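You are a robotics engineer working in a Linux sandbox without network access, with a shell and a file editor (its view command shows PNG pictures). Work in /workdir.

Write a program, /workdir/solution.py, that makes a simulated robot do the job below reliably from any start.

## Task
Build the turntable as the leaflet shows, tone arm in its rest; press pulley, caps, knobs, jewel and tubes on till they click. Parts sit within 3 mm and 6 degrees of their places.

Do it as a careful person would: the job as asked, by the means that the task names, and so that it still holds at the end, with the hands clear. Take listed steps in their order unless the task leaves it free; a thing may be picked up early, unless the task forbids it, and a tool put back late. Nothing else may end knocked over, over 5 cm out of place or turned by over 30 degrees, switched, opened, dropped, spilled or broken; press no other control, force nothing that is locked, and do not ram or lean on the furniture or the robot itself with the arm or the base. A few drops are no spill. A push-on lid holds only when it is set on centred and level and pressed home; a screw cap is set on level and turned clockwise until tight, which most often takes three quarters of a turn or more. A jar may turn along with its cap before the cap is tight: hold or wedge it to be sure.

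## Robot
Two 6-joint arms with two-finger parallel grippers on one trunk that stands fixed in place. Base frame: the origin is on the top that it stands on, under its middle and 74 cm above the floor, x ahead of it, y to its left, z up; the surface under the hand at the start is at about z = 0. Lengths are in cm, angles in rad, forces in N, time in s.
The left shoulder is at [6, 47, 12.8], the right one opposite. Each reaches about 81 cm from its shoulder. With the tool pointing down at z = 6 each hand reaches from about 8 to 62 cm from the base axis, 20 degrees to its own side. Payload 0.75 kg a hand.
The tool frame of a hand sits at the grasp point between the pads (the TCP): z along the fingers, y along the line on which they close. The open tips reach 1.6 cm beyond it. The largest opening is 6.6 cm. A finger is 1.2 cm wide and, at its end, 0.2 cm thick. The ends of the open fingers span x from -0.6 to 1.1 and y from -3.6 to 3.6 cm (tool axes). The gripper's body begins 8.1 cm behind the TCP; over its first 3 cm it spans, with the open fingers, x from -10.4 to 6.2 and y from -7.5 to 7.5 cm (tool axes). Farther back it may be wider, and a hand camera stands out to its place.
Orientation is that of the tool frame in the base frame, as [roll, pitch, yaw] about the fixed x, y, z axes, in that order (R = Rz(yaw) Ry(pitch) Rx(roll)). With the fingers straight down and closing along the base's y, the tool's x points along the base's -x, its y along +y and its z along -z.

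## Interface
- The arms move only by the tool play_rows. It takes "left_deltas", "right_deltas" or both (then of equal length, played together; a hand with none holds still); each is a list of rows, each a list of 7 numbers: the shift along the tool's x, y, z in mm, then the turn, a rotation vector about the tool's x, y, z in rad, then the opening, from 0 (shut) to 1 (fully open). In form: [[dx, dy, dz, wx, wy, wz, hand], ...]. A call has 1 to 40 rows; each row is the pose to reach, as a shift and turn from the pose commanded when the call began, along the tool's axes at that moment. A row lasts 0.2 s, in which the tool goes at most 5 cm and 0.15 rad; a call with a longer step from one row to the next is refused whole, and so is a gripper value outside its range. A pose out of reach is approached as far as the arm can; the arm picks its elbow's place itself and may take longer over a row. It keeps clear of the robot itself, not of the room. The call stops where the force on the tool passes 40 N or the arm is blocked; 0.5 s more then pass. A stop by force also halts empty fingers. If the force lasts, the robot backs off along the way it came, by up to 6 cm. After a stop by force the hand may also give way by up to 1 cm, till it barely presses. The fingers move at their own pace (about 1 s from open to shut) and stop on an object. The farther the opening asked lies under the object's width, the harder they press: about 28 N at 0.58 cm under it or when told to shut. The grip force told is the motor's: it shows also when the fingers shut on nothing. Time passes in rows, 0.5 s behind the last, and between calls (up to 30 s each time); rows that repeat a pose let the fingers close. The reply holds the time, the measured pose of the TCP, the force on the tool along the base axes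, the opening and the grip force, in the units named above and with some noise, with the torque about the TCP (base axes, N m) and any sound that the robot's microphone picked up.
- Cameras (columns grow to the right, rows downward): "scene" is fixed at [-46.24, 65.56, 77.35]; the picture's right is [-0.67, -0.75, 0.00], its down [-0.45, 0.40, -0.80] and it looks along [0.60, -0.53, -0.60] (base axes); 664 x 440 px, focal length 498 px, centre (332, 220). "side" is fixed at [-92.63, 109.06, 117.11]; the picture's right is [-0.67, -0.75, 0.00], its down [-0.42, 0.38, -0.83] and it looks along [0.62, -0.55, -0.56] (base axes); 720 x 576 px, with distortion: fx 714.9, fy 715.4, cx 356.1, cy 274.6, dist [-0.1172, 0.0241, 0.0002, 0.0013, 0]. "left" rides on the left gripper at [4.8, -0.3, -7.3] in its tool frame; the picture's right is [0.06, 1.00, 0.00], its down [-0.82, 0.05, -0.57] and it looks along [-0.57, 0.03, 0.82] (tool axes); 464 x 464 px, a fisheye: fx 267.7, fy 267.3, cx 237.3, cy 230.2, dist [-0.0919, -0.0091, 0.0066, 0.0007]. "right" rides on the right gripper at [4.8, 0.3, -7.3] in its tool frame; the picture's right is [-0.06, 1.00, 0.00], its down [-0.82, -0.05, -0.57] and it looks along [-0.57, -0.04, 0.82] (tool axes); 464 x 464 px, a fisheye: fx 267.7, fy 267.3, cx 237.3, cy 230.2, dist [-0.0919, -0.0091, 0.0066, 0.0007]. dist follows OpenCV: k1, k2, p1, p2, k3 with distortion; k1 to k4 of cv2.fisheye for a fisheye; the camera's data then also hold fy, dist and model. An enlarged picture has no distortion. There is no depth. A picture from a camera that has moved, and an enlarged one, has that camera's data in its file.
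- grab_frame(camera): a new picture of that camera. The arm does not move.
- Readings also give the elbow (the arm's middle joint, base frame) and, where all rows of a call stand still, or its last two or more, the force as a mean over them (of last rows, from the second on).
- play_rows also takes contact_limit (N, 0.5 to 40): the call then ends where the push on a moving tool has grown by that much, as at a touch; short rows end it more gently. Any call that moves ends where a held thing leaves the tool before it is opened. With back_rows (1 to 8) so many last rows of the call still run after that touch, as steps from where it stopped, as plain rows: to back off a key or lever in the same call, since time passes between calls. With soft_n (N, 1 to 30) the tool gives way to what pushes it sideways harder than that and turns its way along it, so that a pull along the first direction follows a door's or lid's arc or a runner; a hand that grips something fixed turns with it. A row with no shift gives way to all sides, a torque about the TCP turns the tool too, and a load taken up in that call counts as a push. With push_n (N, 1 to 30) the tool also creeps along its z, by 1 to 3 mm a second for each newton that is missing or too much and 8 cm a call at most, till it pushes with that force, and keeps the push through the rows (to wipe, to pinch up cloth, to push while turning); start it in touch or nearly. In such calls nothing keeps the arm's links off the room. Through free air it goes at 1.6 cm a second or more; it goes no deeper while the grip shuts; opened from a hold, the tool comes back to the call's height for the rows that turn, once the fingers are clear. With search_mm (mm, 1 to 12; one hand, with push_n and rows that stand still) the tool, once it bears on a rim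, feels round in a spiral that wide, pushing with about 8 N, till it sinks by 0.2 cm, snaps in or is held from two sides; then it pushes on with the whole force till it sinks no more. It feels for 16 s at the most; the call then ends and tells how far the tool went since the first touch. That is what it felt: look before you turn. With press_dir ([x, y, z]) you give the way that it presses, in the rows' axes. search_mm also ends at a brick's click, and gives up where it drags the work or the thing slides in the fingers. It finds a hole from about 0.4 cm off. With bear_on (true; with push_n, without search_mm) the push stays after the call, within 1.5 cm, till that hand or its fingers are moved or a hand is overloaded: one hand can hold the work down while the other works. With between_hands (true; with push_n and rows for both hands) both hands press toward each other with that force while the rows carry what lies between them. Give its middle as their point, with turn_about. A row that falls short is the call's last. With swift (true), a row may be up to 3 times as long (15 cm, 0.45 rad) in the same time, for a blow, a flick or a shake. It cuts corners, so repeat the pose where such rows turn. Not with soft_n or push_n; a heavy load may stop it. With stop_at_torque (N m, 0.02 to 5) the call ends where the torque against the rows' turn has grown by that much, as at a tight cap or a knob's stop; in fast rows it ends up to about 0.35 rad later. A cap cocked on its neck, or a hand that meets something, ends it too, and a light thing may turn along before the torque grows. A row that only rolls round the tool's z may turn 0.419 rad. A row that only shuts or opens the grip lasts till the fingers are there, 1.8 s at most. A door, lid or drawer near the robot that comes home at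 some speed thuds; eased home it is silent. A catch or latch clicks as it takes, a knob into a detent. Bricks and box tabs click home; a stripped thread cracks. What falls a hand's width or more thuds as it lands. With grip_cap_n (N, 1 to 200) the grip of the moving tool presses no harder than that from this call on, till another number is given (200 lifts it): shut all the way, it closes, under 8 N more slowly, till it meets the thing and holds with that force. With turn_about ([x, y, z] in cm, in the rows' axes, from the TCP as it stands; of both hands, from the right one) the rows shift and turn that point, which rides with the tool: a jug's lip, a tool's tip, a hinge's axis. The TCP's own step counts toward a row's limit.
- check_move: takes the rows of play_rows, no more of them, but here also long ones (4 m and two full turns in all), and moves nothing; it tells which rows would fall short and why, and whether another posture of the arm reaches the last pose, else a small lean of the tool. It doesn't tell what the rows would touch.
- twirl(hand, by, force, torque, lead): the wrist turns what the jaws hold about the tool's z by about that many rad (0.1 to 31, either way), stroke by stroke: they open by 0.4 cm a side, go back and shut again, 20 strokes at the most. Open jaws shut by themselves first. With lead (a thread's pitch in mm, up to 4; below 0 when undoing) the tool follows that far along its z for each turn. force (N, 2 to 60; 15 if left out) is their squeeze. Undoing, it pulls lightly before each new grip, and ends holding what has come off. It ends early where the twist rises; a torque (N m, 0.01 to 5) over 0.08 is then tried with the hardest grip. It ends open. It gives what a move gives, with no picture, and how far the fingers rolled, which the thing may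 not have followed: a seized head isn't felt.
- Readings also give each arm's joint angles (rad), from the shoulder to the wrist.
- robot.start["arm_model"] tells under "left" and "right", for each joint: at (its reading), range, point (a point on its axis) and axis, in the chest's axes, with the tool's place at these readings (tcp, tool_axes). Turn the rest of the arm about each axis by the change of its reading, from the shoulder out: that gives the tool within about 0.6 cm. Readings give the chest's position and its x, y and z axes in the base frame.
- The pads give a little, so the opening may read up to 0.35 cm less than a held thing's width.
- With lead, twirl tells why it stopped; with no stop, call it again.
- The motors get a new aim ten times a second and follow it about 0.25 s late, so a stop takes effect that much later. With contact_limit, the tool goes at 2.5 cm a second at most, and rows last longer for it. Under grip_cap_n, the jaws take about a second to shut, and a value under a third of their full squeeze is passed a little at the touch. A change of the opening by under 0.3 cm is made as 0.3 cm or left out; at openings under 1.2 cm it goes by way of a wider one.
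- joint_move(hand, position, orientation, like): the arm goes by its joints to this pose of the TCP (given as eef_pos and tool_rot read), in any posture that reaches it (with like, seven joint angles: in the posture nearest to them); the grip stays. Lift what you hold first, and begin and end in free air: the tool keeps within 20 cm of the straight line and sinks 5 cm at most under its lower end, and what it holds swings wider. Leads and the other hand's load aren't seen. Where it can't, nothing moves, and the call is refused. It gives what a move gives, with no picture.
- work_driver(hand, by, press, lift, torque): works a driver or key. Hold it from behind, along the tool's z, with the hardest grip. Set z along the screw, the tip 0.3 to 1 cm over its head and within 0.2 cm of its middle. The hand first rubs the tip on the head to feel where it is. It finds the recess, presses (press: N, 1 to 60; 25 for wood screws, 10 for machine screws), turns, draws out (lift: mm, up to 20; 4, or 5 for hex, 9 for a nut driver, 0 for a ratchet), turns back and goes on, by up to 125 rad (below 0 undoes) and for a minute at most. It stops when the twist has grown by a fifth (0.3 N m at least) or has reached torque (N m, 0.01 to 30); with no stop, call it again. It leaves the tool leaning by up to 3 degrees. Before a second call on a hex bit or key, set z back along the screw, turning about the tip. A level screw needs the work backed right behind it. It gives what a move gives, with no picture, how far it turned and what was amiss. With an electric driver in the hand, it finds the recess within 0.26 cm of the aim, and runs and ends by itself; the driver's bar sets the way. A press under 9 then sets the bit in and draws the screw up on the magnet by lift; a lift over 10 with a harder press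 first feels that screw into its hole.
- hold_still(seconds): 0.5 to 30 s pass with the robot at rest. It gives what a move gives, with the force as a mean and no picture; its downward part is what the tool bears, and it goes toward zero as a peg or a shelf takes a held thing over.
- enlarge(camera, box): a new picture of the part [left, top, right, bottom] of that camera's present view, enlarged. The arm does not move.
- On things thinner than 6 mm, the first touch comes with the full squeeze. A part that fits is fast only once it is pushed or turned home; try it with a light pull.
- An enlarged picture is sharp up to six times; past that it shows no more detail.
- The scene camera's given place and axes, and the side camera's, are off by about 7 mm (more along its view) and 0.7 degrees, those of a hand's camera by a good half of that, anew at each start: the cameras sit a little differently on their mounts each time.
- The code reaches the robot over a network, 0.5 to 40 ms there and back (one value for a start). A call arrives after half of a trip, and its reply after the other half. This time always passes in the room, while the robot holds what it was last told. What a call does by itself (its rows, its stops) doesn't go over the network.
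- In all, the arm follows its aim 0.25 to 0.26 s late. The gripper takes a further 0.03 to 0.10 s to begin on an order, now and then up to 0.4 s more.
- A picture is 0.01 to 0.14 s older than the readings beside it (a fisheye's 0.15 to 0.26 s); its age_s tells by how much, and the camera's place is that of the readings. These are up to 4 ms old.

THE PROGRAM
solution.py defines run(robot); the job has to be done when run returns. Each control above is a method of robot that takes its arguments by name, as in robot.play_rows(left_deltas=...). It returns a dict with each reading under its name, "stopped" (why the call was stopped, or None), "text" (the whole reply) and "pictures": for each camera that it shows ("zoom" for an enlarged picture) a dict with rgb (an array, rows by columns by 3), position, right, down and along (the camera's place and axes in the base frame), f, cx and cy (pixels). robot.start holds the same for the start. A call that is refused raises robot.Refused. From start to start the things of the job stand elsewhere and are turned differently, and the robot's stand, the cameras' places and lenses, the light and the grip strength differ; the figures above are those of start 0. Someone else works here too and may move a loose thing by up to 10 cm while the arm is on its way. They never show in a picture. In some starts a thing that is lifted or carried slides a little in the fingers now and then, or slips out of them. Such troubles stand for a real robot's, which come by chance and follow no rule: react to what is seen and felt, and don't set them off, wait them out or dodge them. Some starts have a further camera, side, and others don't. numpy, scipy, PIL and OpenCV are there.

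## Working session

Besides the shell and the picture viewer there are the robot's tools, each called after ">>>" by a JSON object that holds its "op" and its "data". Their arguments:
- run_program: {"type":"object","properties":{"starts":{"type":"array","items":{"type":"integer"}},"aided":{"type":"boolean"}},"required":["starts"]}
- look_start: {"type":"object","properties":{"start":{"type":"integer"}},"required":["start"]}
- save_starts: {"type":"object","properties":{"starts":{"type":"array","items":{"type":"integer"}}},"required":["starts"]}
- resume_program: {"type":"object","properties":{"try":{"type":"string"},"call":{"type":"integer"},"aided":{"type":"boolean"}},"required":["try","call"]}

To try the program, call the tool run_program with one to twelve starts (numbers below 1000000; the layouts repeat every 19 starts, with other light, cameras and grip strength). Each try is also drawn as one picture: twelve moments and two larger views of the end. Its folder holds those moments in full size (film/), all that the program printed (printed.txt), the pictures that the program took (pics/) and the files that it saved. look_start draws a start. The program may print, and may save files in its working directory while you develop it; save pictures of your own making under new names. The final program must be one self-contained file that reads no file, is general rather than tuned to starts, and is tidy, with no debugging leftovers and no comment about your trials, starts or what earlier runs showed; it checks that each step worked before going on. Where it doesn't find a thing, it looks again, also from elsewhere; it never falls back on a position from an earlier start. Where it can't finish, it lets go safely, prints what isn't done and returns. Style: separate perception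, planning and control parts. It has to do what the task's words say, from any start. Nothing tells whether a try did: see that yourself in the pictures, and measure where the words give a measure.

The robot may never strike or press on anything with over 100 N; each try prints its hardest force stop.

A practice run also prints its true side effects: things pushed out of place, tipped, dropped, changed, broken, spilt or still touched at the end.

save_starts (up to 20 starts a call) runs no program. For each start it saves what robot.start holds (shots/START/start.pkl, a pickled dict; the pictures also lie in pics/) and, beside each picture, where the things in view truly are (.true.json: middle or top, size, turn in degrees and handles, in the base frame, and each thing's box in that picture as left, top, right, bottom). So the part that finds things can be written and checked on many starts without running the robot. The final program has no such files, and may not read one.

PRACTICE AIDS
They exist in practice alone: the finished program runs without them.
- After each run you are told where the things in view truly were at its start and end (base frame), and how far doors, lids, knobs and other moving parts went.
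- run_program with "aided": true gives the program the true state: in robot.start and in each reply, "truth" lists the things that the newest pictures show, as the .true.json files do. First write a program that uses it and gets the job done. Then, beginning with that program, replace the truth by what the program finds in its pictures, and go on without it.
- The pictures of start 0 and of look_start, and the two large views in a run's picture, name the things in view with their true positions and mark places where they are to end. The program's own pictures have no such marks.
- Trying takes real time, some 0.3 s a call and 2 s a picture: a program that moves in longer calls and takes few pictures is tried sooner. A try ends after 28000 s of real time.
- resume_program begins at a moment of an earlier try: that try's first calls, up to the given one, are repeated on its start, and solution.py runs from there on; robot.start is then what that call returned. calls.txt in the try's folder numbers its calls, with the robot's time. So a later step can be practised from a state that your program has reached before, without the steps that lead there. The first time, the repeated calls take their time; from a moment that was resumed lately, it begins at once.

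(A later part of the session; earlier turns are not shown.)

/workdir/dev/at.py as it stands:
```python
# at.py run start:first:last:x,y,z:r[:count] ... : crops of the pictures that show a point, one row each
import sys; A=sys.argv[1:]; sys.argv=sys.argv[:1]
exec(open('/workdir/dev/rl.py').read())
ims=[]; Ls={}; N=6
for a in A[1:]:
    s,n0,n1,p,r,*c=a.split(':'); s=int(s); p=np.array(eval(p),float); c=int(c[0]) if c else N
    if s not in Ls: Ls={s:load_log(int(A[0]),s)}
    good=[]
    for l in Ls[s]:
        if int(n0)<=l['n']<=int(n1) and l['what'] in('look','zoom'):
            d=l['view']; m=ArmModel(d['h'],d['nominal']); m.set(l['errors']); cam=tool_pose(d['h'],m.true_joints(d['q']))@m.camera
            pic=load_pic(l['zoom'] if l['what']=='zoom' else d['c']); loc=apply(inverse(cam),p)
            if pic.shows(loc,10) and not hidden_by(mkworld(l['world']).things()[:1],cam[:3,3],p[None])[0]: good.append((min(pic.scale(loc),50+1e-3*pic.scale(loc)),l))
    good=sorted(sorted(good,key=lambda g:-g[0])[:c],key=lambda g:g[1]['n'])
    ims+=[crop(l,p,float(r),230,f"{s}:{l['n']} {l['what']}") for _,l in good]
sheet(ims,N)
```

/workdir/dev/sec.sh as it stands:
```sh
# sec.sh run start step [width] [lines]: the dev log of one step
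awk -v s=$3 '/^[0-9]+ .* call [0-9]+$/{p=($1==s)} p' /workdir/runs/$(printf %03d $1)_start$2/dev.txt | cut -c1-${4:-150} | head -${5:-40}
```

>>> {"op": "run_program", "data": {"starts": [36,37,38,39,40,41,42,43,44,45,46,47]}}

```text
start 36: the program ran to its end; ended at 1020 s after 547 calls; force stops 0; side effects: none; picture: runs/037_start36/film.png
truly, at the start (base frame, cm): turntable plinth middle [31.7, 7.5, 5.5], turned -95.0 degrees; motor middle [12.1, 22.2, 2.3], turned -43.0 degrees; idler wheel middle [40.3, 56.9, 0.5], turned 82.0 degrees; thrust bearing middle [14.1, 62.2, 0.6], turned -171.0 degrees; drive drum middle [22.2, 36.2, 1.3], turned 59.0 degrees; platter middle [38.6, 39.2, 1.9], turned -86.0 degrees; counterweight middle [19.4, -40.3, 0.7], turned 48.0 degrees; arm rest middle [36.9, -33.2, 2.9], turned -143.0 degrees; arm pillar middle [14.9, -34.2, 2.9], turned 102.0 degrees; capacitor middle [58.4, -22.9, 1.9], turned -48.0 degrees; tone arm middle [36.8, -17.2, 1.6], turned -96.0 degrees; motor pulley middle [24.6, -41.6, 0.7], turned 45.0 degrees; idler cap middle [11.6, -7.3, 0.6], turned -166.0 degrees; spindle cap middle [51.7, -16.7, 0.7], turned 45.0 degrees; lamp jewel middle [44.0, -32.6, 0.7], turned -40.0 degrees; plain knob middle [50.6, -39.3, 0.9], turned 111.0 degrees
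truly, at the end (base frame, cm): turntable plinth middle [31.6, 7.4, 5.5], turned -96.0 degrees; motor middle [33.4, 20.1, 4.5], turned -33.0 degrees; idler wheel middle [35.1, 18.3, 6.5], turned -12.0 degrees; thrust bearing middle [32.8, 14.4, 5.2], turned 50.0 degrees; drive drum middle [32.8, 14.3, 7.0], turned 9.0 degrees; platter middle [32.8, 14.4, 8.1], turned -125.0 degrees; counterweight middle [39.9, 0.6, 11.0], turned -138.0 degrees; arm rest middle [27.6, 1.5, 7.5], turned -96.0 degrees; arm pillar middle [36.5, 0.8, 7.5], turned -21.0 degrees; capacitor middle [40.3, 5.4, 6.5], turned -24.0 degrees; tone arm middle [31.1, 1.1, 10.1], turned -93.0 degrees; idler cap middle [35.1, 18.3, 7.5], turned -172.0 degrees; spindle cap middle [32.8, 14.3, 10.8], turned -156.0 degrees; lamp jewel middle [22.5, 6.5, 5.5], turned -91.0 degrees; plain knob middle [22.1, -5.5, 5.7], turned 166.0 degrees; plain knob middle [24.8, 23.1, 5.7], turned -92.0 degrees
The turntable is built.

start 37: the program ran to its end; ended at 1007 s after 557 calls; force stops 0; side effects: none; picture: runs/037_start37/film.png
truly, at the start (base frame, cm): turntable plinth middle [32.0, 8.0, 5.5], turned -90.0 degrees; motor middle [23.2, 38.4, 2.3], turned 164.0 degrees; idler wheel middle [24.8, 57.2, 0.5], turned 166.0 degrees; thrust bearing middle [18.5, 44.2, 0.6], turned 64.0 degrees; drive drum middle [15.6, 18.6, 1.3], turned 78.0 degrees; platter middle [44.4, 41.6, 1.9], turned -93.0 degrees; counterweight middle [10.7, -30.6, 0.7], turned -37.0 degrees; arm rest middle [36.0, -12.8, 2.9], turned -5.0 degrees; arm pillar middle [22.2, -12.5, 2.9], turned 78.0 degrees; capacitor middle [16.7, -29.8, 1.9], turned -21.0 degrees; tone arm middle [43.0, -20.9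, 1.6], turned -15.0 degrees; motor pulley middle [27.5, -29.2, 0.7], turned 32.0 degrees; idler cap middle [21.5, -23.8, 0.6], turned -120.0 degrees; spindle cap middle [34.0, -38.5, 0.7], turned -175.0 degrees; lamp jewel middle [55.2, -18.6, 0.7], turned 12.0 degrees; plain knob middle [25.8, -38.1, 0.9], turned 53.0 degrees
truly, at the end (base frame, cm): turntable plinth middle [32.0, 8.0, 5.5], turned -90.0 degrees; motor middle [32.5, 20.8, 4.5], turned 133.0 degrees; idler wheel middle [34.5, 19.1, 6.5], turned 60.0 degrees; thrust bearing middle [32.5, 15.0, 5.2], turned 18.0 degrees; drive drum middle [32.5, 15.0, 7.0], turned 33.0 degrees; platter middle [32.5, 15.0, 8.1], turned -122.0 degrees; counterweight middle [40.8, 1.8, 11.0], turned 83.0 degrees; arm rest middle [28.4, 1.8, 7.5], turned 90.0 degrees; arm pillar middle [37.5, 1.8, 7.5], turned 77.0 degrees; capacitor middle [40.8, 6.8, 6.5], turned -81.0 degrees; tone arm middle [32.0, 1.7, 10.1], turned -90.0 degrees; motor pulley middle [32.5, 20.8, 6.5], turned 130.0 degrees; idler cap middle [34.4, 19.1, 7.5], turned -91.0 degrees; spindle cap middle [32.5, 15.0, 10.8], turned -55.0 degrees; lamp jewel middle [23.0, 6.2, 5.5], turned 14.0 degrees; plain knob middle [23.8, -5.8, 5.7], turned 97.0 degrees
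The turntable is built.

start 38: the program ran to its end; ended at 1132 s after 599 calls; force stops 0; side effects: none; picture: runs/037_start38/film.png
truly, at the start (base frame, cm): turntable plinth middle [18.4, 12.8, 5.5], turned 90.0 degrees; motor middle [17.5, 34.6, 2.3], turned -9.0 degrees; idler wheel middle [24.7, 34.4, 0.5], turned -136.0 degrees; thrust bearing middle [28.4, 52.9, 0.6], turned -111.0 degrees; drive drum middle [19.4, 49.2, 1.3], turned 63.0 degrees; platter middle [51.3, 42.2, 1.9], turned -96.0 degrees; counterweight middle [36.0, 5.9, 0.7], turned 77.0 degrees; arm rest middle [26.9, -30.4, 2.9], turned -171.0 degrees; arm pillar middle [47.6, -10.2, 2.9], turned 26.0 degrees; capacitor middle [47.4, -2.2, 1.9], turned 170.0 degrees; tone arm middle [46.9, -41.3, 1.6], turned 18.0 degrees; motor pulley middle [22.2, -48.4, 0.7], turned 68.0 degrees; idler cap middle [39.7, -10.5, 0.6], turned -20.0 degrees; spindle cap middle [22.2, -39.1, 0.7], turned 119.0 degrees; lamp jewel middle [26.4, -35.9, 0.7], turned 146.0 degrees; plain knob middle [25.7, -7.3, 0.9], turned -2.0 degrees
truly, at the end (base frame, cm): turntable plinth middle [18.4, 12.8, 5.5], turned 91.0 degrees; motor middle [18.0, 0.0, 4.5], turned -42.0 degrees; idler wheel middle [16.1, 1.6, 6.5], turned -176.0 degrees; thrust bearing middle [18.0, 5.7, 5.2], turned 143.0 degrees; drive drum middle [18.0, 5.7, 7.0], turned -11.0 degrees; platter middle [17.9, 5.8, 8.1], turned -175.0 degrees; counterweight middle [9.6, 18.8, 11.0], turned 120.0 degrees; arm rest middle [21.8, 19.0, 7.5], turned -89.0 degrees; arm pillar middle [12.9, 18.9, 7.5], turned -24.0 degrees; capacitor middle [9.6, 13.9, 6.5], turned -145.0 degrees; tone arm middle [18.4, 19.0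, 10.1], turned 91.0 degrees; motor pulley middle [18.0, 0.0, 6.5], turned 173.0 degrees; idler cap middle [16.1, 1.6, 7.5], turned 24.0 degrees; spindle cap middle [18.0, 5.8, 10.8], turned 88.0 degrees; lamp jewel middle [27.4, 14.6, 5.5], turned -126.0 degrees; plain knob middle [22.1, 26.6, 5.7], turned -122.0 degrees
The turntable is built.

start 39: the program ran to its end; ended at 958 s after 523 calls; force stops 0; side effects: none; picture: runs/037_start39/film.png
truly, at the start (base frame, cm): turntable plinth middle [31.6, -2.3, 5.5], turned -92.0 degrees; motor middle [23.4, 26.9, 2.3], turned -127.0 degrees; idler wheel middle [14.6, 2.2, 0.5], turned 172.0 degrees; thrust bearing middle [16.2, 26.1, 0.6], turned -74.0 degrees; drive drum middle [16.9, 35.8, 1.3], turned 58.0 degrees; platter middle [41.1, 33.9, 1.9], turned -103.0 degrees; counterweight middle [8.5, -15.9, 0.7], turned 97.0 degrees; arm rest middle [55.0, -29.9, 2.9], turned -40.0 degrees; arm pillar middle [35.4, -32.5, 2.9], turned 100.0 degrees; capacitor middle [9.5, -20.4, 1.9], turned 125.0 degrees; tone arm middle [24.4, -40.0, 1.6], turned -171.0 degrees; motor pulley middle [8.4, -34.3, 0.7], turned 110.0 degrees; idler cap middle [34.4, -51.9, 0.6], turned 56.0 degrees; spindle cap middle [60.2, -29.3, 0.7], turned -126.0 degrees; lamp jewel middle [44.7, -24.7, 0.7], turned 111.0 degrees; plain knob middle [41.3, -29.6, 0.9], turned 76.0 degrees
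truly, at the end (base frame, cm): turntable plinth middle [31.6, -2.3, 5.5], turned -93.0 degrees; motor middle [32.7, 10.5, 4.5], turned -145.0 degrees; idler wheel middle [34.5, 8.8, 6.5], turned 170.0 degrees; thrust bearing middle [32.4, 4.7, 5.2], turned -92.0 degrees; drive drum middle [32.4, 4.7, 7.0], turned 24.0 degrees; platter middle [32.4, 4.7, 8.1], turned -151.0 degrees; counterweight middle [40.1, -8.8, 11.0], turned 20.0 degrees; arm rest middle [27.8, -8.3, 7.5], turned 88.0 degrees; arm pillar middle [36.8, -8.7, 7.5], turned 127.0 degrees; capacitor middle [40.3, -3.9, 6.5], turned 32.0 degrees; tone arm middle [31.3, -8.4, 10.1], turned -92.0 degrees; motor pulley middle [32.7, 10.5, 6.5], turned 161.0 degrees; idler cap middle [34.5, 8.7, 7.5], turned 114.0 degrees; spindle cap middle [32.4, 4.7, 10.8], turned -177.0 degrees; lamp jewel middle [22.5, -3.7, 5.5], turned 168.0 degrees; plain knob middle [24.0, 13.0, 5.7], turned 117.0 degrees
The turntable is built.

start 40: the program ran to its end; ended at 1030 s after 586 calls; force stops 0; side effects: none; picture: runs/037_start40/film.png
truly, at the start (base frame, cm): turntable plinth middle [31.1, -3.8, 5.5], turned -91.0 degrees; motor middle [16.2, 38.2, 2.3], turned 115.0 degrees; idler wheel middle [30.5, 29.4, 0.5], turned 177.0 degrees; thrust bearing middle [17.0, 27.1, 0.6], turned 73.0 degrees; drive drum middle [29.9, 49.8, 1.3], turned -73.0 degrees; platter middle [44.4, 30.3, 1.9], turned -6.0 degrees; counterweight middle [13.4, -3.9, 0.7], turned -110.0 degrees; arm rest middle [33.7, -53.2, 2.9], turned -1.0 degrees; arm pillar middle [19.6, -28.1, 2.9], turned 175.0 degrees; capacitor middle [22.5, -34.9, 1.9], turned -19.0 degrees; tone arm middle [34.2, -24.4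, 1.6], turned -91.0 degrees; motor pulley middle [31.7, -38.0, 0.7], turned -148.0 degrees; idler cap middle [36.3, -44.9, 0.6], turned -105.0 degrees; spindle cap middle [37.7, -40.7, 0.7], turned 90.0 degrees; lamp jewel middle [30.2, -46.5, 0.7], turned -111.0 degrees; plain knob middle [38.2, -31.0, 0.9], turned 41.0 degrees
truly, at the end (base frame, cm): turntable plinth middle [30.9, -3.9, 5.5], turned -92.0 degrees; motor middle [31.7, 8.8, 4.5], turned 96.0 degrees; thrust bearing middle [31.6, 3.1, 5.2], turned 57.0 degrees; drive drum middle [31.5, 3.1, 7.0], turned -153.0 degrees; platter middle [31.5, 3.1, 8.1], turned -49.0 degrees; counterweight middle [39.5, -10.3, 11.0], turned 175.0 degrees; arm rest middle [27.2, -10.0, 7.5], turned 88.0 degrees; arm pillar middle [36.2, -10.2, 7.5], turned 159.0 degrees; capacitor middle [39.7, -5.3, 6.5], turned -2.0 degrees; tone arm middle [30.7, -10.2, 10.1], turned -91.0 degrees; motor pulley middle [31.7, 8.8, 6.5], turned 46.0 degrees; idler cap middle [33.6, 7.2, 7.5], turned -61.0 degrees; spindle cap middle [31.6, 3.1, 10.8], turned 135.0 degrees; lamp jewel middle [21.8, -5.5, 5.5], turned -22.0 degrees; plain knob middle [22.3, -17.5, 5.7], turned 55.0 degrees; plain knob middle [23.0, 11.2, 5.7], turned 29.0 degrees
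The turntable is built.

start 41: the program ran to its end; ended at 1337 s after 680 calls; force stops 0; side effects: none; picture: runs/037_start41/film.png
truly, at the start (base frame, cm): turntable plinth middle [30.0, 13.2, 5.5], turned -88.0 degrees; motor middle [13.0, 11.6, 2.3], turned -114.0 degrees; idler wheel middle [8.5, 35.1, 0.5], turned -22.0 degrees; thrust bearing middle [13.9, 69.9, 0.6], turned 71.0 degrees; drive drum middle [10.0, 26.0, 1.3], turned -65.0 degrees; platter middle [32.1, 55.2, 1.9], turned 12.0 degrees; counterweight middle [28.1, -16.4, 0.7], turned -57.0 degrees; arm rest middle [36.4, -10.7, 2.9], turned -108.0 degrees; arm pillar middle [17.4, -35.7, 2.9], turned -147.0 degrees; capacitor middle [43.6, -11.9, 1.9], turned 98.0 degrees; tone arm middle [22.1, -7.5, 1.6], turned -93.0 degrees; motor pulley middle [34.5, -17.0, 0.7], turned 150.0 degrees; idler cap middle [54.2, -16.2, 0.6], turned 130.0 degrees; spindle cap middle [15.7, -27.4, 0.7], turned -48.0 degrees; lamp jewel middle [20.0, -22.0, 0.7], turned 141.0 degrees; plain knob middle [8.4, 4.4, 0.9], turned 167.0 degrees
truly, at the end (base frame, cm): turntable plinth middle [30.0, 13.1, 5.5], turned -88.0 degrees; motor middle [30.1, 25.9, 4.5], turned -98.0 degrees; idler wheel middle [32.0, 24.3, 6.5], turned 55.0 degrees; thrust bearing middle [30.3, 20.1, 5.2], turned -61.0 degrees; drive drum middle [30.3, 20.1, 7.0], turned -63.0 degrees; platter middle [30.2, 20.1, 8.1], turned -46.0 degrees; counterweight middle [28.1, -16.4, 0.7], turned -57.0 degrees; arm rest middle [26.6, 6.8, 7.5], turned -89.0 degrees; arm pillar middle [17.8, -35.9, 2.9], turned -139.0 degrees; capacitor middle [38.8, 12.1, 6.5], turned 112.0 degrees; tone arm middle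 [14.4, -2.9, 1.6], turned 0.0 degrees; motor pulley middle [30.1, 25.9, 6.5], turned -170.0 degrees; idler cap middle [32.1, 24.3, 7.5], turned -94.0 degrees; spindle cap middle [30.3, 20.1, 10.8], turned -150.0 degrees; lamp jewel middle [21.0, 11.0, 5.5], turned 128.0 degrees; plain knob middle [21.2, 27.7, 5.7], turned 123.0 degrees
Not done: arm pillar, tone arm, counterweight

start 42: the program ran to its end; ended at 996 s after 551 calls; force stops 0; side effects: none; picture: runs/037_start42/film.png
truly, at the start (base frame, cm): turntable plinth middle [32.3, 10.2, 5.5], turned -91.0 degrees; motor middle [19.8, 53.1, 2.3], turned 27.0 degrees; idler wheel middle [16.9, 30.5, 0.5], turned 99.0 degrees; thrust bearing middle [16.6, 60.0, 0.6], turned -35.0 degrees; drive drum middle [27.1, 42.6, 1.3], turned -82.0 degrees; platter middle [48.2, 42.0, 1.9], turned 177.0 degrees; counterweight middle [14.1, -2.9, 0.7], turned -59.0 degrees; arm rest middle [44.5, -18.7, 2.9], turned 179.0 degrees; arm pillar middle [9.8, -24.6, 2.9], turned -119.0 degrees; capacitor middle [14.6, -33.2, 1.9], turned -85.0 degrees; tone arm middle [32.7, -18.3, 1.6], turned 56.0 degrees; motor pulley middle [37.2, -33.5, 0.7], turned -163.0 degrees; idler cap middle [16.2, -20.5, 0.6], turned -30.0 degrees; spindle cap middle [13.0, -16.1, 0.7], turned 110.0 degrees; lamp jewel middle [23.7, -48.3, 0.7], turned -19.0 degrees; plain knob middle [48.9, -13.1, 0.9], turned 180.0 degrees
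truly, at the end (base frame, cm): turntable plinth middle [32.2, 10.1, 5.5], turned -92.0 degrees; motor middle [33.1, 22.9, 4.5], turned -65.0 degrees; idler wheel middle [35.0, 21.2, 6.5], turned 83.0 degrees; thrust bearing middle [32.9, 17.1, 5.2], turned -155.0 degrees; platter middle [32.9, 17.1, 8.1], turned 130.0 degrees; counterweight middle [40.8, 3.6, 11.0], turned -1.0 degrees; arm rest middle [28.5, 4.0, 7.5], turned -92.0 degrees; arm pillar middle [37.5, 3.8, 7.5], turned 149.0 degrees; capacitor middle [41.0, 8.7, 6.5], turned -86.0 degrees; tone arm middle [32.0, 4.0, 10.1], turned -92.0 degrees; motor pulley middle [33.1, 22.9, 6.5], turned -69.0 degrees; idler cap middle [35.0, 21.2, 7.5], turned -47.0 degrees; spindle cap middle [32.9, 17.1, 10.8], turned 157.0 degrees; lamp jewel middle [23.2, 8.6, 5.5], turned -8.0 degrees; plain knob middle [23.6, -3.4, 5.7], turned 87.0 degrees; plain knob middle [24.4, 25.3, 5.7], turned -173.0 degrees
The turntable is built.

start 43: the program ran to its end; ended at 1027 s after 577 calls; force stops 1, the hardest at 40 N; side effects: none; picture: runs/037_start43/film.png
truly, at the start (base frame, cm): turntable plinth middle [31.7, -4.7, 5.5], turned -160.0 degrees; motor middle [8.3, 34.5, 2.3], turned -125.0 degrees; idler wheel middle [27.0, 43.7, 0.5], turned -177.0 degrees; thrust bearing middle [15.7, 22.9, 0.6], turned -32.0 degrees; drive drum middle [42.2, 45.4, 1.3], turned 101.0 degrees; platter middle [34.7, 26.2, 1.9], turned -82.0 degrees; counterweight middle [33.5, -43.6, 0.7], turned -118.0 degrees; arm rest middle [26.4, -49.7, 2.9], turned 9.0 degrees; arm pillar middle [27.7, -56.2, 2.9], turned -79.0 degrees; capacitor middle [33.0, -32.3, 1.9], turned 84.0 degrees; tone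 arm middle [33.5, -23.8, 1.6], turned -90.0 degrees; motor pulley middle [20.8, -43.2, 0.7], turned -142.0 degrees; idler cap middle [21.8, -54.8, 0.6], turned -118.0 degrees; spindle cap middle [31.3, -27.7, 0.7], turned -153.0 degrees; lamp jewel middle [40.8, -41.5, 0.7], turned 120.0 degrees; plain knob middle [45.7, -32.6, 0.9], turned -56.0 degrees
truly, at the end (base frame, cm): turntable plinth middle [31.7, -4.8, 5.5], turned -160.0 degrees; motor middle [43.9, -0.9, 4.5], turned 44.0 degrees; idler wheel middle [43.0, -3.3, 6.5], turned -84.0 degrees; thrust bearing middle [38.4, -2.9, 5.2], turned -30.0 degrees; drive drum middle [38.4, -2.9, 7.0], turned 45.0 degrees; platter middle [38.4, -2.9, 8.1], turned -108.0 degrees; counterweight middle [28.8, -15.1, 11.0], turned -25.0 degrees; arm rest middle [24.6, -3.6, 7.5], turned 20.0 degrees; arm pillar middle [27.7, -12.0, 7.5], turned 16.0 degrees; capacitor middle [33.5, -13.5, 6.5], turned 102.0 degrees; tone arm middle [25.8, -6.9, 10.1], turned -160.0 degrees; motor pulley middle [43.9, -0.9, 6.5], turned 99.0 degrees; idler cap middle [43.0, -3.3, 7.5], turned 80.0 degrees; spindle cap middle [38.4, -2.9, 10.8], turned 135.0 degrees; lamp jewel middle [26.9, 3.1, 5.5], turned -176.0 degrees; plain knob middle [17.4, -5.9, 5.7], turned 8.0 degrees
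The turntable is built.

start 44: the program ran to its end; ended at 2149 s after 1124 calls; force stops 0; side effects: none; picture: runs/037_start44/film.png
truly, at the start (base frame, cm): turntable plinth middle [27.7, 1.6, 5.5], turned -90.0 degrees; motor middle [43.7, 4.3, 2.3], turned -121.0 degrees; idler wheel middle [45.0, 21.0, 0.5], turned -161.0 degrees; thrust bearing middle [12.7, 17.6, 0.6], turned 155.0 degrees; drive drum middle [20.2, 45.6, 1.3], turned 72.0 degrees; platter middle [51.9, 36.8, 1.9], turned -78.0 degrees; counterweight middle [22.3, -29.3, 0.7], turned 117.0 degrees; arm rest middle [23.3, -55.6, 2.9], turned -122.0 degrees; arm pillar middle [35.4, -59.1, 2.9], turned 58.0 degrees; capacitor middle [46.6, -31.2, 1.9], turned 40.0 degrees; tone arm middle [22.4, -19.5, 1.6], turned -92.0 degrees; motor pulley middle [24.8, -34.2, 0.7], turned 94.0 degrees; idler cap middle [44.4, -53.2, 0.6], turned -165.0 degrees; spindle cap middle [27.1, -25.7, 0.7], turned -121.0 degrees; lamp jewel middle [23.1, -49.6, 0.7], turned 137.0 degrees; plain knob middle [34.7, -27.3, 0.9], turned -105.0 degrees
truly, at the end (base frame, cm): turntable plinth middle [28.0, 1.4, 5.5], turned -91.0 degrees; motor middle [28.6, 14.2, 4.5], turned 168.0 degrees; idler wheel middle [30.5, 12.6, 6.5], turned 153.0 degrees; thrust bearing middle [28.5, 8.5, 5.2], turned 175.0 degrees; drive drum middle [28.6, 8.4, 7.0], turned 0.0 degrees; platter middle [28.5, 8.4, 8.1], turned -124.0 degrees; counterweight middle [36.7, -4.9, 11.0], turned 89.0 degrees; arm rest middle [24.4, -4.8, 7.5], turned -91.0 degrees; arm pillar middle [33.4, -4.9, 7.5], turned 149.0 degrees; capacitor middle [36.8, 0.2, 6.5], turned 85.0 degrees; tone arm middle [27.9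, -4.8, 10.1], turned -90.0 degrees; motor pulley middle [28.6, 14.2, 6.5], turned 139.0 degrees; idler cap middle [30.5, 12.5, 7.5], turned -15.0 degrees; spindle cap middle [28.5, 8.4, 10.8], turned -123.0 degrees; lamp jewel middle [18.9, -0.3, 5.5], turned -117.0 degrees; plain knob middle [19.8, 16.4, 5.7], turned -44.0 degrees
The turntable is built.

start 45: the program ran to its end; ended at 985 s after 525 calls; force stops 0; side effects: none; picture: runs/037_start45/film.png
truly, at the start (base frame, cm): turntable plinth middle [32.0, 8.0, 5.5], turned -90.0 degrees; motor middle [21.1, 49.0, 2.3], turned -122.0 degrees; idler wheel middle [12.6, 26.1, 0.5], turned -95.0 degrees; thrust bearing middle [18.6, 40.3, 0.6], turned 65.0 degrees; drive drum middle [10.9, 18.4, 1.3], turned -74.0 degrees; platter middle [40.6, 44.0, 1.9], turned 41.0 degrees; counterweight middle [12.7, -26.4, 0.7], turned -100.0 degrees; arm rest middle [17.9, -3.0, 2.9], turned -141.0 degrees; arm pillar middle [24.4, -15.4, 2.9], turned -176.0 degrees; capacitor middle [55.7, -27.4, 1.9], turned -103.0 degrees; tone arm middle [45.8, 3.4, 1.6], turned -180.0 degrees; motor pulley middle [9.9, 12.3, 0.7], turned 38.0 degrees; idler cap middle [43.1, -30.7, 0.6], turned -44.0 degrees; spindle cap middle [10.6, -17.9, 0.7], turned -53.0 degrees; lamp jewel middle [15.8, -16.5, 0.7], turned -109.0 degrees; plain knob middle [33.2, -19.3, 0.9], turned 51.0 degrees
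truly, at the end (base frame, cm): turntable plinth middle [32.0, 8.0, 5.5], turned -90.0 degrees; motor middle [32.5, 20.8, 4.5], turned 163.0 degrees; idler wheel middle [34.4, 19.2, 6.5], turned -95.0 degrees; drive drum middle [32.5, 15.0, 7.0], turned -74.0 degrees; platter middle [32.5, 15.0, 8.1], turned -2.0 degrees; counterweight middle [40.8, 1.7, 11.0], turned 155.0 degrees; arm rest middle [28.5, 1.8, 7.5], turned -89.0 degrees; arm pillar middle [37.5, 1.8, 7.5], turned -175.0 degrees; capacitor middle [40.8, 6.8, 6.5], turned -15.0 degrees; tone arm middle [32.0, 1.8, 10.1], turned -90.0 degrees; motor pulley middle [32.5, 20.8, 6.5], turned 82.0 degrees; idler cap middle [34.4, 19.1, 7.5], turned -14.0 degrees; spindle cap middle [32.5, 15.0, 10.8], turned -23.0 degrees; lamp jewel middle [23.0, 6.2, 5.5], turned 145.0 degrees; plain knob middle [28.2, -5.8, 5.7], turned 67.0 degrees; plain knob middle [23.7, 22.9, 5.7], turned -4.0 degrees
The turntable is built.

start 46: the program ran to its end; ended at 941 s after 535 calls; force stops 0; side effects: none; picture: runs/037_start46/film.png
truly, at the start (base frame, cm): turntable plinth middle [25.2, 0.2, 5.5], turned 180.0 degrees; motor middle [25.6, 17.2, 2.3], turned 148.0 degrees; idler wheel middle [16.5, 25.7, 0.5], turned 45.0 degrees; thrust bearing middle [3.2, 28.1, 0.6], turned 14.0 degrees; drive drum middle [20.4, 55.2, 1.3], turned -24.0 degrees; platter middle [34.5, 36.6, 1.9], turned 154.0 degrees; counterweight middle [13.6, -24.5, 0.7], turned -68.0 degrees; arm rest middle [24.4, -23.9, 2.9], turned 179.0 degrees; arm pillar middle [20.7, -42.3, 2.9], turned -117.0 degrees; capacitor middle [31.4, -23.8, 1.9], turned 173.0 degrees; tone arm middle [34.3, -14.8, 1.6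], turned -91.0 degrees; motor pulley middle [42.2, -32.0, 0.7], turned 38.0 degrees; idler cap middle [35.1, -29.4, 0.6], turned -49.0 degrees; spindle cap middle [35.4, -35.4, 0.7], turned 122.0 degrees; lamp jewel middle [26.9, -20.0, 0.7], turned -102.0 degrees; plain knob middle [42.4, -20.4, 0.9], turned 162.0 degrees
truly, at the end (base frame, cm): turntable plinth middle [25.1, 0.2, 5.5], turned -180.0 degrees; motor middle [37.9, -0.3, 4.5], turned 118.0 degrees; idler wheel middle [36.3, -2.2, 6.5], turned -74.0 degrees; drive drum middle [32.1, -0.3, 7.0], turned -100.0 degrees; platter middle [32.1, -0.3, 8.1], turned 139.0 degrees; counterweight middle [19.0, -8.7, 11.0], turned -65.0 degrees; arm rest middle [18.9, 3.6, 7.5], turned -180.0 degrees; arm pillar middle [19.0, -5.4, 7.5], turned -58.0 degrees; capacitor middle [24.0, -8.7, 6.5], turned -171.0 degrees; tone arm middle [18.9, 0.1, 10.1], turned -179.0 degrees; motor pulley middle [37.9, -0.3, 6.5], turned 81.0 degrees; idler cap middle [36.3, -2.2, 7.6], turned -93.0 degrees; spindle cap middle [32.2, -0.3, 10.8], turned 78.0 degrees; lamp jewel middle [23.3, 9.1, 5.5], turned -100.0 degrees; plain knob middle [11.3, 3.9, 5.7], turned -152.0 degrees; plain knob middle [11.3, 8.3, 5.7], turned 110.0 degrees
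The turntable is built.

start 47: the program ran to its end; ended at 1146 s after 603 calls; force stops 0; side effects: none; picture: runs/037_start47/film.png
truly, at the start (base frame, cm): turntable plinth middle [25.0, 12.6, 5.5], turned 4.0 degrees; motor middle [16.8, 39.0, 2.3], turned 169.0 degrees; idler wheel middle [15.3, 29.4, 0.5], turned 91.0 degrees; thrust bearing middle [27.5, 46.7, 0.6], turned -12.0 degrees; drive drum middle [20.3, 55.6, 1.3], turned -80.0 degrees; platter middle [43.3, 46.8, 1.9], turned -120.0 degrees; counterweight middle [32.8, -12.1, 0.7], turned -49.0 degrees; arm rest middle [47.0, -32.6, 2.9], turned 75.0 degrees; arm pillar middle [19.0, -10.9, 2.9], turned 36.0 degrees; capacitor middle [23.7, -46.1, 1.9], turned 169.0 degrees; tone arm middle [25.3, -33.4, 1.6], turned 142.0 degrees; motor pulley middle [43.8, -27.1, 0.7], turned 23.0 degrees; idler cap middle [49.5, -41.3, 0.6], turned -133.0 degrees; spindle cap middle [48.4, 4.1, 0.7], turned -44.0 degrees; lamp jewel middle [39.7, -29.9, 0.7], turned -178.0 degrees; plain knob middle [13.1, -5.0, 0.9], turned -157.0 degrees
truly, at the end (base frame, cm): turntable plinth middle [24.9, 12.5, 5.5], turned 4.0 degrees; motor middle [12.1, 12.1, 4.5], turned 116.0 degrees; idler wheel middle [13.7, 14.2, 6.5], turned -10.0 degrees; drive drum middle [17.9, 12.5, 7.0], turned -166.0 degrees; platter middle [17.9, 12.6, 8.1], turned 154.0 degrees; counterweight middle [30.5, 21.8, 11.0], turned 105.0 degrees; arm rest middle [31.3, 9.4, 7.5], turned 4.0 degrees; arm pillar middle [30.7, 18.5, 7.5], turned 51.0 degrees; capacitor middle [25.5, 21.4, 6.5], turned -96.0 degrees; tone arm middle [31.1, 13.0, 10.1], turned 4.0 degrees; motor pulley middle [12.1, 12.1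, 6.5], turned 56.0 degrees; idler cap middle [13.7, 14.2, 7.5], turned -88.0 degrees; spindle cap middle [17.9, 12.6, 10.8], turned -70.0 degrees; lamp jewel middle [27.3, 3.7, 5.5], turned 156.0 degrees; plain knob middle [39.0, 9.7, 5.7], turned -122.0 degrees; plain knob middle [10.6, 3.3, 5.7], turned 38.0 degrees
The turntable is built.
```

```bash
cd /workdir; grep -E "trying|  !|jump|search|Stopped|Traceback|left out|verdict" runs/037_*/dev.txt | grep -v "survey 20 -> \[\]" | sed 's/runs.037_start//; s/.dev.txt//' | cut -c1-170 | awk -F: '{c[$1]++; if(c[$1]<=26) print}'
```

```text
36:   jump right 493 [-0.49, -0.78, -0.61, 0.16, -0.02, -0.22]
37:  verdict 1 motor pulley t0 [32.3, -34.6, 0.8]  0.73 0.1 call 101
37:  verdict 2 motor pulley t0 [32.3, -34.7, 0.8]  0.7 0.12 call 104
37: search find_again ['motor pulley'] -> [] calls 9
39:  verdict 1 tube t90 [29.2, -24.5, 1.1]  0.6 0.28 call 57
39:  verdict 2 tube t90 [29.1, -24.6, 1.1]  0.64 0.31 call 61
40:  verdict 1 arm rest t0 [34.2, -53.0, 2.9]  0.54 0.16 call 61
40:  verdict 2 arm rest t0 [34.2, -53.1, 2.8]  0.59 0.2 call 64
40:   ! 163 insert stopped in row 8 (left hand): the held thing left the tool; the commanded pose is now the  thud
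40:drive drum: the left hand does not hold the part; trying again
40:   jump left 166 [-0.15, 0.03, -0.75, -0.04, 0.31, -0.12]
40:  verdict 1 drive drum t0 [30.2, 50.1, 1.3]  0.73 0.43 call 174
40:  verdict 2 drive drum t0 [30.2, 50.1, 1.3]  0.73 0.44 call 177
40: search find_again ['drive drum'] -> [] calls 12
40:  verdict 1 platter t0 [54.1, 29.1, 2.0]  0.79 0.79 call 450
40:  verdict 2 platter t0 [54.1, 29.1, 2.0]  0.8 0.8 call 453
40: search find_again ['platter'] -> [] calls 9
40:   jump left 459 [-0.2, -2.65, -0.39, 0.13, 0.16, 0.14]
41:  verdict 1 knob t0 [5.7, -27.0, 1.1]  0.84 0.15 call 324
41:  verdict 2 knob t0 [5.8, -27.0, 1.0]  0.83 0.15 call 327
41: search find_again ['knob'] -> [] calls 11
41:   ! 533 insert stopped in row 6 (right hand): the held thing left the tool; the commanded pose is now the None
41:arm pillar: the right hand does not hold the part; trying again
41:   jump right 536 [-0.03, -0.11, -0.71, -0.02, 0.15, 0.31]
41:  verdict 1 arm pillar t90 [45.3, 15.5, 6.0]  0.42 0.01 call 558
41:  verdict 2 arm pillar t90 [45.3, 15.5, 6.0]  0.36 0.0 call 562
41:  verdict 3 arm pillar t90 [46.1, 14.4, 5.9]  0.31 0.01 call 565
41: search search_deck ['arm pillar'] -> ['arm pillar'] calls 34
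41:  verdict 1 tube t90 [45.8, 13.8, 5.8]  0.37 0.08 call 629
41:  verdict 2 tube t90 [45.4, 12.8, 5.7]  0.29 0.02 call 633
41:  verdict 1 arm rest t0 [37.8, 22.1, 11.6]  0.33 0.02 call 649
41:  verdict 2 arm pillar t90 [38.5, 23.0, 10.1]  0.27 0.01 call 652
41:  verdict 1 tube t90 [43.1, 16.2, 9.9]  0.2 0.08 call 655
41: search search_deck ['arm pillar'] -> ['arm pillar'] calls 44
41:  verdict 1 arm pillar t90 [47.3, -4.5, 1.3]  0.43 0.08 call 672
41:  verdict 2 arm pillar t90 [47.3, -4.5, 1.3]  0.41 0.08 call 676
41:  verdict 3 arm pillar t90 [49.1, -5.5, 1.3]  0.47 0.06 call 679
41: search find_again ['arm pillar'] -> [] calls 144
41:Stopped: the arm pillar cannot be reached.
42:  verdict 1 motor pulley t0 [40.0, -39.4, 0.9]  0.69 0.08 call 90
42:  verdict 2 motor pulley t0 [40.0, -39.4, 0.9]  0.69 0.07 call 93
42: search find_again ['motor pulley'] -> [] calls 9
43:   ! 139 press_home stopped in row 2 (left hand): the force on the tool passed its limit at 40 N (the readings None
43:   jump left 141 [-0.03, 0.13, -0.35, 0.11, -0.44, 0.23]
43:   ! short 230 pick ached as far as the arm can: row 7 (row 7: the arm would meet the robot's body; short by 0.3 cm and 0.0 rad) | right joints allow a turn about the 
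43:idler cap: the right arm was stopped; trying again
43:   jump right 233 [0.53, -0.71, -0.47, 0.02, -0.04, -0.27]
43:  verdict 1 idler cap t0 [21.0, -55.0, 0.6]  0.77 0.14 call 240
43:  verdict 2 idler cap t0 [21.0, -55.0, 0.6]  0.75 0.14 call 243
43: search find_again ['idler cap'] -> [] calls 11
44:   ! 65 insert stopped in row 7 (left hand): the held thing left the tool; the commanded pose is now the  None
44:motor: the left hand does not hold the part; trying again
44:   jump left 68 [-0.16, 0.3, -0.8, 0.17, 0.79, -0.09]
44:  verdict 1 motor t90 [40.1, 6.2, 6.2]  0.45 0.04 call 88
44:  verdict 2 motor t90 [40.0, 4.5, 6.2]  0.37 0.04 call 92
44:  verdict 3 motor t90 [40.0, 4.5, 6.2]  0.36 0.03 call 96
44: search search_deck ['motor'] -> ['motor'] calls 31
44:  verdict 1 motor t90 [42.5, 6.0, 1.6]  0.52 0.14 call 118
44:  verdict 2 motor t90 [42.5, 6.0, 1.6]  0.34 0.01 call 122
44:  verdict 3 motor t90 [41.6, 5.3, 1.6]  0.35 0.02 call 125
44:  verdict 1 motor t90 [41.7, 4.1, 1.6]  0.46 0.03 call 131
44:  verdict 2 motor t90 [42.6, 5.9, 1.6]  0.38 0.03 call 135
44:  verdict 3 motor t90 [42.6, 5.9, 1.6]  0.35 0.03 call 139
44:  verdict 1 motor t90 [41.7, 4.0, 1.6]  0.45 0.09 call 154
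44:  verdict 2 motor t90 [42.6, 6.0, 1.6]  0.36 0.03 call 158
44:  verdict 3 motor t90 [41.1, 5.4, 1.6]  0.39 0.04 call 161
44: search find_again ['motor'] -> [] calls 94
44:motor: the left hand does not hold the part; trying again
44:  verdict 1 motor t90 [42.6, 5.0, 1.7]  0.56 0.17 call 176
44:  verdict 2 motor t90 [42.6, 5.0, 1.7]  0.52 0.07 call 180
44: search find_again ['motor'] -> [] calls 10
44:motor: it does not go onto its seat; trying again
44:motor: it does not go onto its seat; trying again
44:motor: it does not go onto its seat; trying again
44:motor: it does not go onto its seat; trying again
44:   ! 566 insert stopped in row 16 (left hand): the held thing left the tool; the commanded pose is now the None
45:  verdict 1 arm rest t0 [17.7, -2.8, 2.9]  0.56 0.15 call 50
45:  verdict 2 arm rest t0 [17.7, -2.8, 2.9]  0.55 0.17 call 54
46:  verdict 1 drive drum t0 [29.7, 56.5, 1.3]  0.69 0.4 call 183
46:  verdict 2 drive drum t0 [29.7, 56.5, 1.3]  0.7 0.4 call 186
46: search find_again ['drive drum'] -> [] calls 9
46:   jump right 215 [0.09, -1.19, 0.19, 0.06, -0.24, 0.27]
47:   ! 397 insert stopped in row 9 (left hand): the held thing left the tool; the commanded pose is now the  None
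47:platter: the left hand does not hold the part; trying again
47:   jump left 400 [0.01, 0.03, -0.6, -0.13, 0.19, 0.05]
47:  verdict 1 platter t0 [43.3, 45.5, 1.9]  0.77 0.77 call 407
47:  verdict 2 platter t0 [43.4, 45.5, 2.0]  0.81 0.81 call 410
47: search find_again ['platter'] -> [] calls 11
47:   jump right 467 [0.22, -2.73, 2.77, 0.27, -1.61, -0.29]
47:   ! 567 insert stopped in row 6 (left hand): the held thing left the tool; the commanded pose is now the  None
47:counterweight: the left hand does not hold the part; trying again
47:   jump left 570 [-0.02, 0.0, -2.58, -0.02, 1.74, 0.01]
47:  verdict 1 counterweight t0 [33.4, -11.7, 0.8]  0.73 0.18 call 577
47:  verdict 2 counterweight t0 [33.1, -11.6, 0.6]  0.7 0.29 call 581
47: search find_again ['counterweight'] -> [] calls 12
```

```bash
cd /workdir && dev/sec.sh 37 41 17 150 14; cat src/38_view.py | sed -n 1,110p; grep -n "class Coverage" -A75 src/50_routes.py; python3 dev/at.py 37 41:525:680:17.8,-35.9,2.9:8:12
```

```text
17 arm pillar call 524
 move  right 0 20 up seat [17.18, -35.6, 2.89] cost 1.63 cpu 0
 hover 0.66 [17.15, -35.68, 2.92]
   ! 533 insert stopped in row 6 (right hand): the held thing left the tool; the commanded pose is now the None
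arm pillar: the right hand does not hold the part; trying again
   jump right 536 [-0.03, -0.11, -0.71, -0.02, 0.15, 0.31]
  hint arm pillar t0 [17.7, -35.9, 2.9]  e0.65 c0.72 g0.89=0.72 call 540
  hint arm pillar t0 [17.6, -36.0, 2.9]  e0.52 c0.87 g0.93=0.68 call 544
  hint arm pillar t90 [44.3, 14.0, 5.8]  e0.27 c0.96 g0.32=0.41 call 554
  verdict 1 arm pillar t90 [45.3, 15.5, 6.0]  0.42 0.01 call 558
  verdict 2 arm pillar t90 [45.3, 15.5, 6.0]  0.36 0.0 call 562
  verdict 3 arm pillar t90 [46.1, 14.4, 5.9]  0.31 0.01 call 565
 search search_deck ['arm pillar'] -> ['arm pillar'] calls 34
  hint arm pillar t0 [17.7, -35.9, 2.9]  e0.61 c0.94 g0.94=0.76 call 583
# =============================================================================
# Perception: what a hand camera sees of the table
# =============================================================================

TABLE_SPREAD = np.array([0.1, 0.1, 0.7], np.float32)     # how far the table's hue strays from place to place


def hue(rgb):
    """Red and blue against green, and the brightness, all on a log scale."""
    level = np.log(rgb + 6.0)
    return np.stack([level[..., 0] - level[..., 1], level[..., 2] - level[..., 1], level.mean(-1)], -1)


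def disc(radius):
    return cv2.getStructuringElement(cv2.MORPH_ELLIPSE, (2 * int(radius) + 1,) * 2)


def widened(mask, radius):
    return cv2.dilate(mask.astype(np.uint8), disc(radius)) > 0


def plane_hits(eye, rays, height=0.0):
    """Where rays meet a level plane; those that do not are cut off far away."""
    return eye + rays * ((height - eye[2]) / np.minimum(rays[..., 2:], -0.02))


def inside(points, area, margin=0.0):
    (x0, x1), (y0, y1) = area
    x, y = points[..., 0], points[..., 1]
    return (x > x0 + margin) & (x < x1 - margin) & (y > y0 + margin) & (y < y1 - margin)


class View:
    """The full picture of a hand's camera, with the arm's readings at that time."""

    def __init__(self, model, read, opening, picture):
        self.model, self.read, self.opening, self.picture = model, read, opening, picture

    @property
    def side(self):
        return self.model.side

    @property
    def camera(self):
        return self.model.camera_at(self.read)

    @property
    def hand(self):
        """The hand, as a screen in the camera's way."""
        return fingers(round(self.opening, 2)) + HAND_BODY[:1], inverse(self.model.camera)

    def screens(self, solids):
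        """The hand and some solids of the base frame, as screens."""
        return [self.hand, (solids, inverse(self.camera))]

    def table_hits(self, stride=1, height=0.0):
        """The points of the table behind a grid of pixels."""
        camera = self.camera
        return plane_hits(camera[:3, 3], self.picture.grid(stride) @ camera[:3, :3].T, height)

    def covered(self, solids, margin):
        """The pixels where any of the solids (in the base frame) show, widened by `margin` pixels."""
        hits = self.table_hits(2)
        mask = hidden_by(solids, self.camera[:3, 3], hits.reshape(-1, 3)).reshape(hits.shape[:2])
        return widened(cv2.resize(mask.astype(np.uint8) * 255, tuple(self.picture.size)) > 127, margin)

    def clear(self):
        """The pixels that look past the hand."""
        solids, at = self.hand
        return self.picture.shows(10 * self.picture.grid(), 0.0) & ~self.covered(moved(solids, self.camera @ at), 7)

    def table_hue(self):
        """For each pixel, the hue that the bare table has thereabouts."""
        hues = hue(self.picture.smooth)
        bare = self.clear & inside(self.table_hits(), TABLE_AREA, 4.0)
        green = hues[bare & (hues[..., 0] < 0.05) & (hues[..., 1] < -0.08)]
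        usual = np.median(green, 0) if len(green) else np.array([-0.15, -0.3, 4.6], np.float32)
        for width in (2.0, 1.0, 0.8):
            near = green[np.linalg.norm((green - usual) / TABLE_SPREAD, axis=1) < width]
            usual = near.mean(0) if len(near) else usual
        local = usual
        for _ in range(2):
            weight = ~widened(~bare | (np.linalg.norm((hues - local) / TABLE_SPREAD, axis=2) > 1), 2)
            weight = np.dstack([weight] * 3).astype(np.float32)
            total, share = (cv2.GaussianBlur(image, (0, 0), 14) for image in (hues * weight, weight))
            local = (total + 0.01 * usual) / (share + 0.01)
        return local

    def hues(self, picture):
        """The hues of the full picture, or of an enlarged part of it, against that of the table."""
        return hue(picture.smooth) - values_at(self.table_hue, self.picture.project(picture.grid()))

    def odd(self):
        """The pixels that do not look like the bare table."""
        return np.linalg.norm(self.hues(self.picture) / TABLE_SPREAD, axis=2) > 1

    def sample(self, image, points, camera=None):
        """An image of the full picture's size at a grid of points in the base frame; 0 where it shows none."""
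        local = apply(inverse(self.camera if camera is None else camera), points)
        pixels = np.where(self.picture.shows(local)[..., None], self.picture.project(local), -10.0)
        return cv2.remap(image.astype(np.float32), pixels.astype(np.float32), None, cv2.INTER_LINEAR)


def level_grid(area, cell, height=0.0):
    """Points of a level plane, in rows along x and columns along y."""
    x, y = (np.arange(low, high, cell) for low, high in area)
    return np.stack(np.broadcast_arrays(x[:, None], y[None, :], height), -1)
174:class Coverage:
175-    """How badly each place on the table still needs to be looked at."""
176-
177-    def __init__(self, world, about=None):
178-        self.world = world
179-        self.cells = level_grid(((-6.0, 72.0), TABLE_AREA[1]), 2.0, 1.0)
180-        if about is None:
181-            self.need = np.where(inside(self.cells, ((1.0, 62.0), (-66.0, 72.0))), 1.0, 0.1)
182-        else:
183-            self.need = 0.003 + np.exp(-((self.cells - about)[..., :2] ** 2).sum(-1) / 300)
184-        self.tried = []
185-
186-    def open_need(self):
187-        flat = self.cells.reshape(-1, 3)
188-        taken = np.min([solid.distance(flat - 0.7 * UP) for solid in self.world.furniture() + BASE_PLATES
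189-                        + self.world.things()], 0) < 0.0
190-        return self.need * ~taken.reshape(self.need.shape) * inside(self.cells, self.world.table, 3.0)
191-
192-    def quality(self, view, q, solids):
193-        """How well each cell would show to the camera of `view` at these joint angles, 0 to 1."""
194-        camera = tool_pose(view.side, q) @ view.model.camera
195-        to_eye = camera[:3, 3] - self.cells
196-        worth = np.clip(4 * unit(to_eye)[..., 2] - 2.3, 0, 1) * np.clip((66 - np.linalg.norm(to_eye, axis=-1)) / 15, 0, 1)
197-        worth *= view.sample(~widened(~view.clear, 12), self.cells, camera) * view.picture.shows(
198-            apply(inverse(camera), self.cells), 14.0)
199-        worth[worth > 0] *= ~hidden_by(solids, camera[:3, 3], self.cells[worth > 0] - 0.9 * UP)
200-        return worth
201-
202-    def best_view(self, views, obstacles, scenery):
203-        """The arm and joint angles for the next look. The arguments hold, by arm, any view of its camera,
204-        its obstacles and the solids that may stand in its camera's way."""
205-        need = self.open_need()
206-        target = self.cells[np.unravel_index(np.argmax(cv2.GaussianBlur(need, (0, 0), 3)), need.shape)]
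207-        options = []
208-        for side in SIDES:
209-            for q in viewpoints(obstacles[side], views[side].model.camera, target, (40.0, 28.0)):
210-                seen_before = sum(side == other and np.abs(q - past).max() < 0.3 for other, past in self.tried)
211-                options.append(((need * self.quality(views[side], q, scenery[side])).sum() / 4 ** seen_before, side, q))
212-        self.need *= 1 - 0.3 * np.exp(-((self.cells - target) ** 2).sum(-1) / 100)
213-        if not options:
214-            return None
215-        self.tried.append(max(options, key=lambda option: option[0])[1:])
216-        return self.tried[-1]
217-
218-    def strike(self, view, solids, unknown):
219-        """Takes off what the view has shown, but for the places of the spots that are still unknown."""
220-        self.need *= 1 - 0.97 * self.quality(view, view.model.true_joints(view.read), solids)
221-        for spot in unknown:
222-            close = np.linalg.norm(self.cells - spot.point, axis=-1) < 3.0
223-            self.need[close] = np.maximum(self.need[close], 3.0 / len(self.tried))
224-
225-
```

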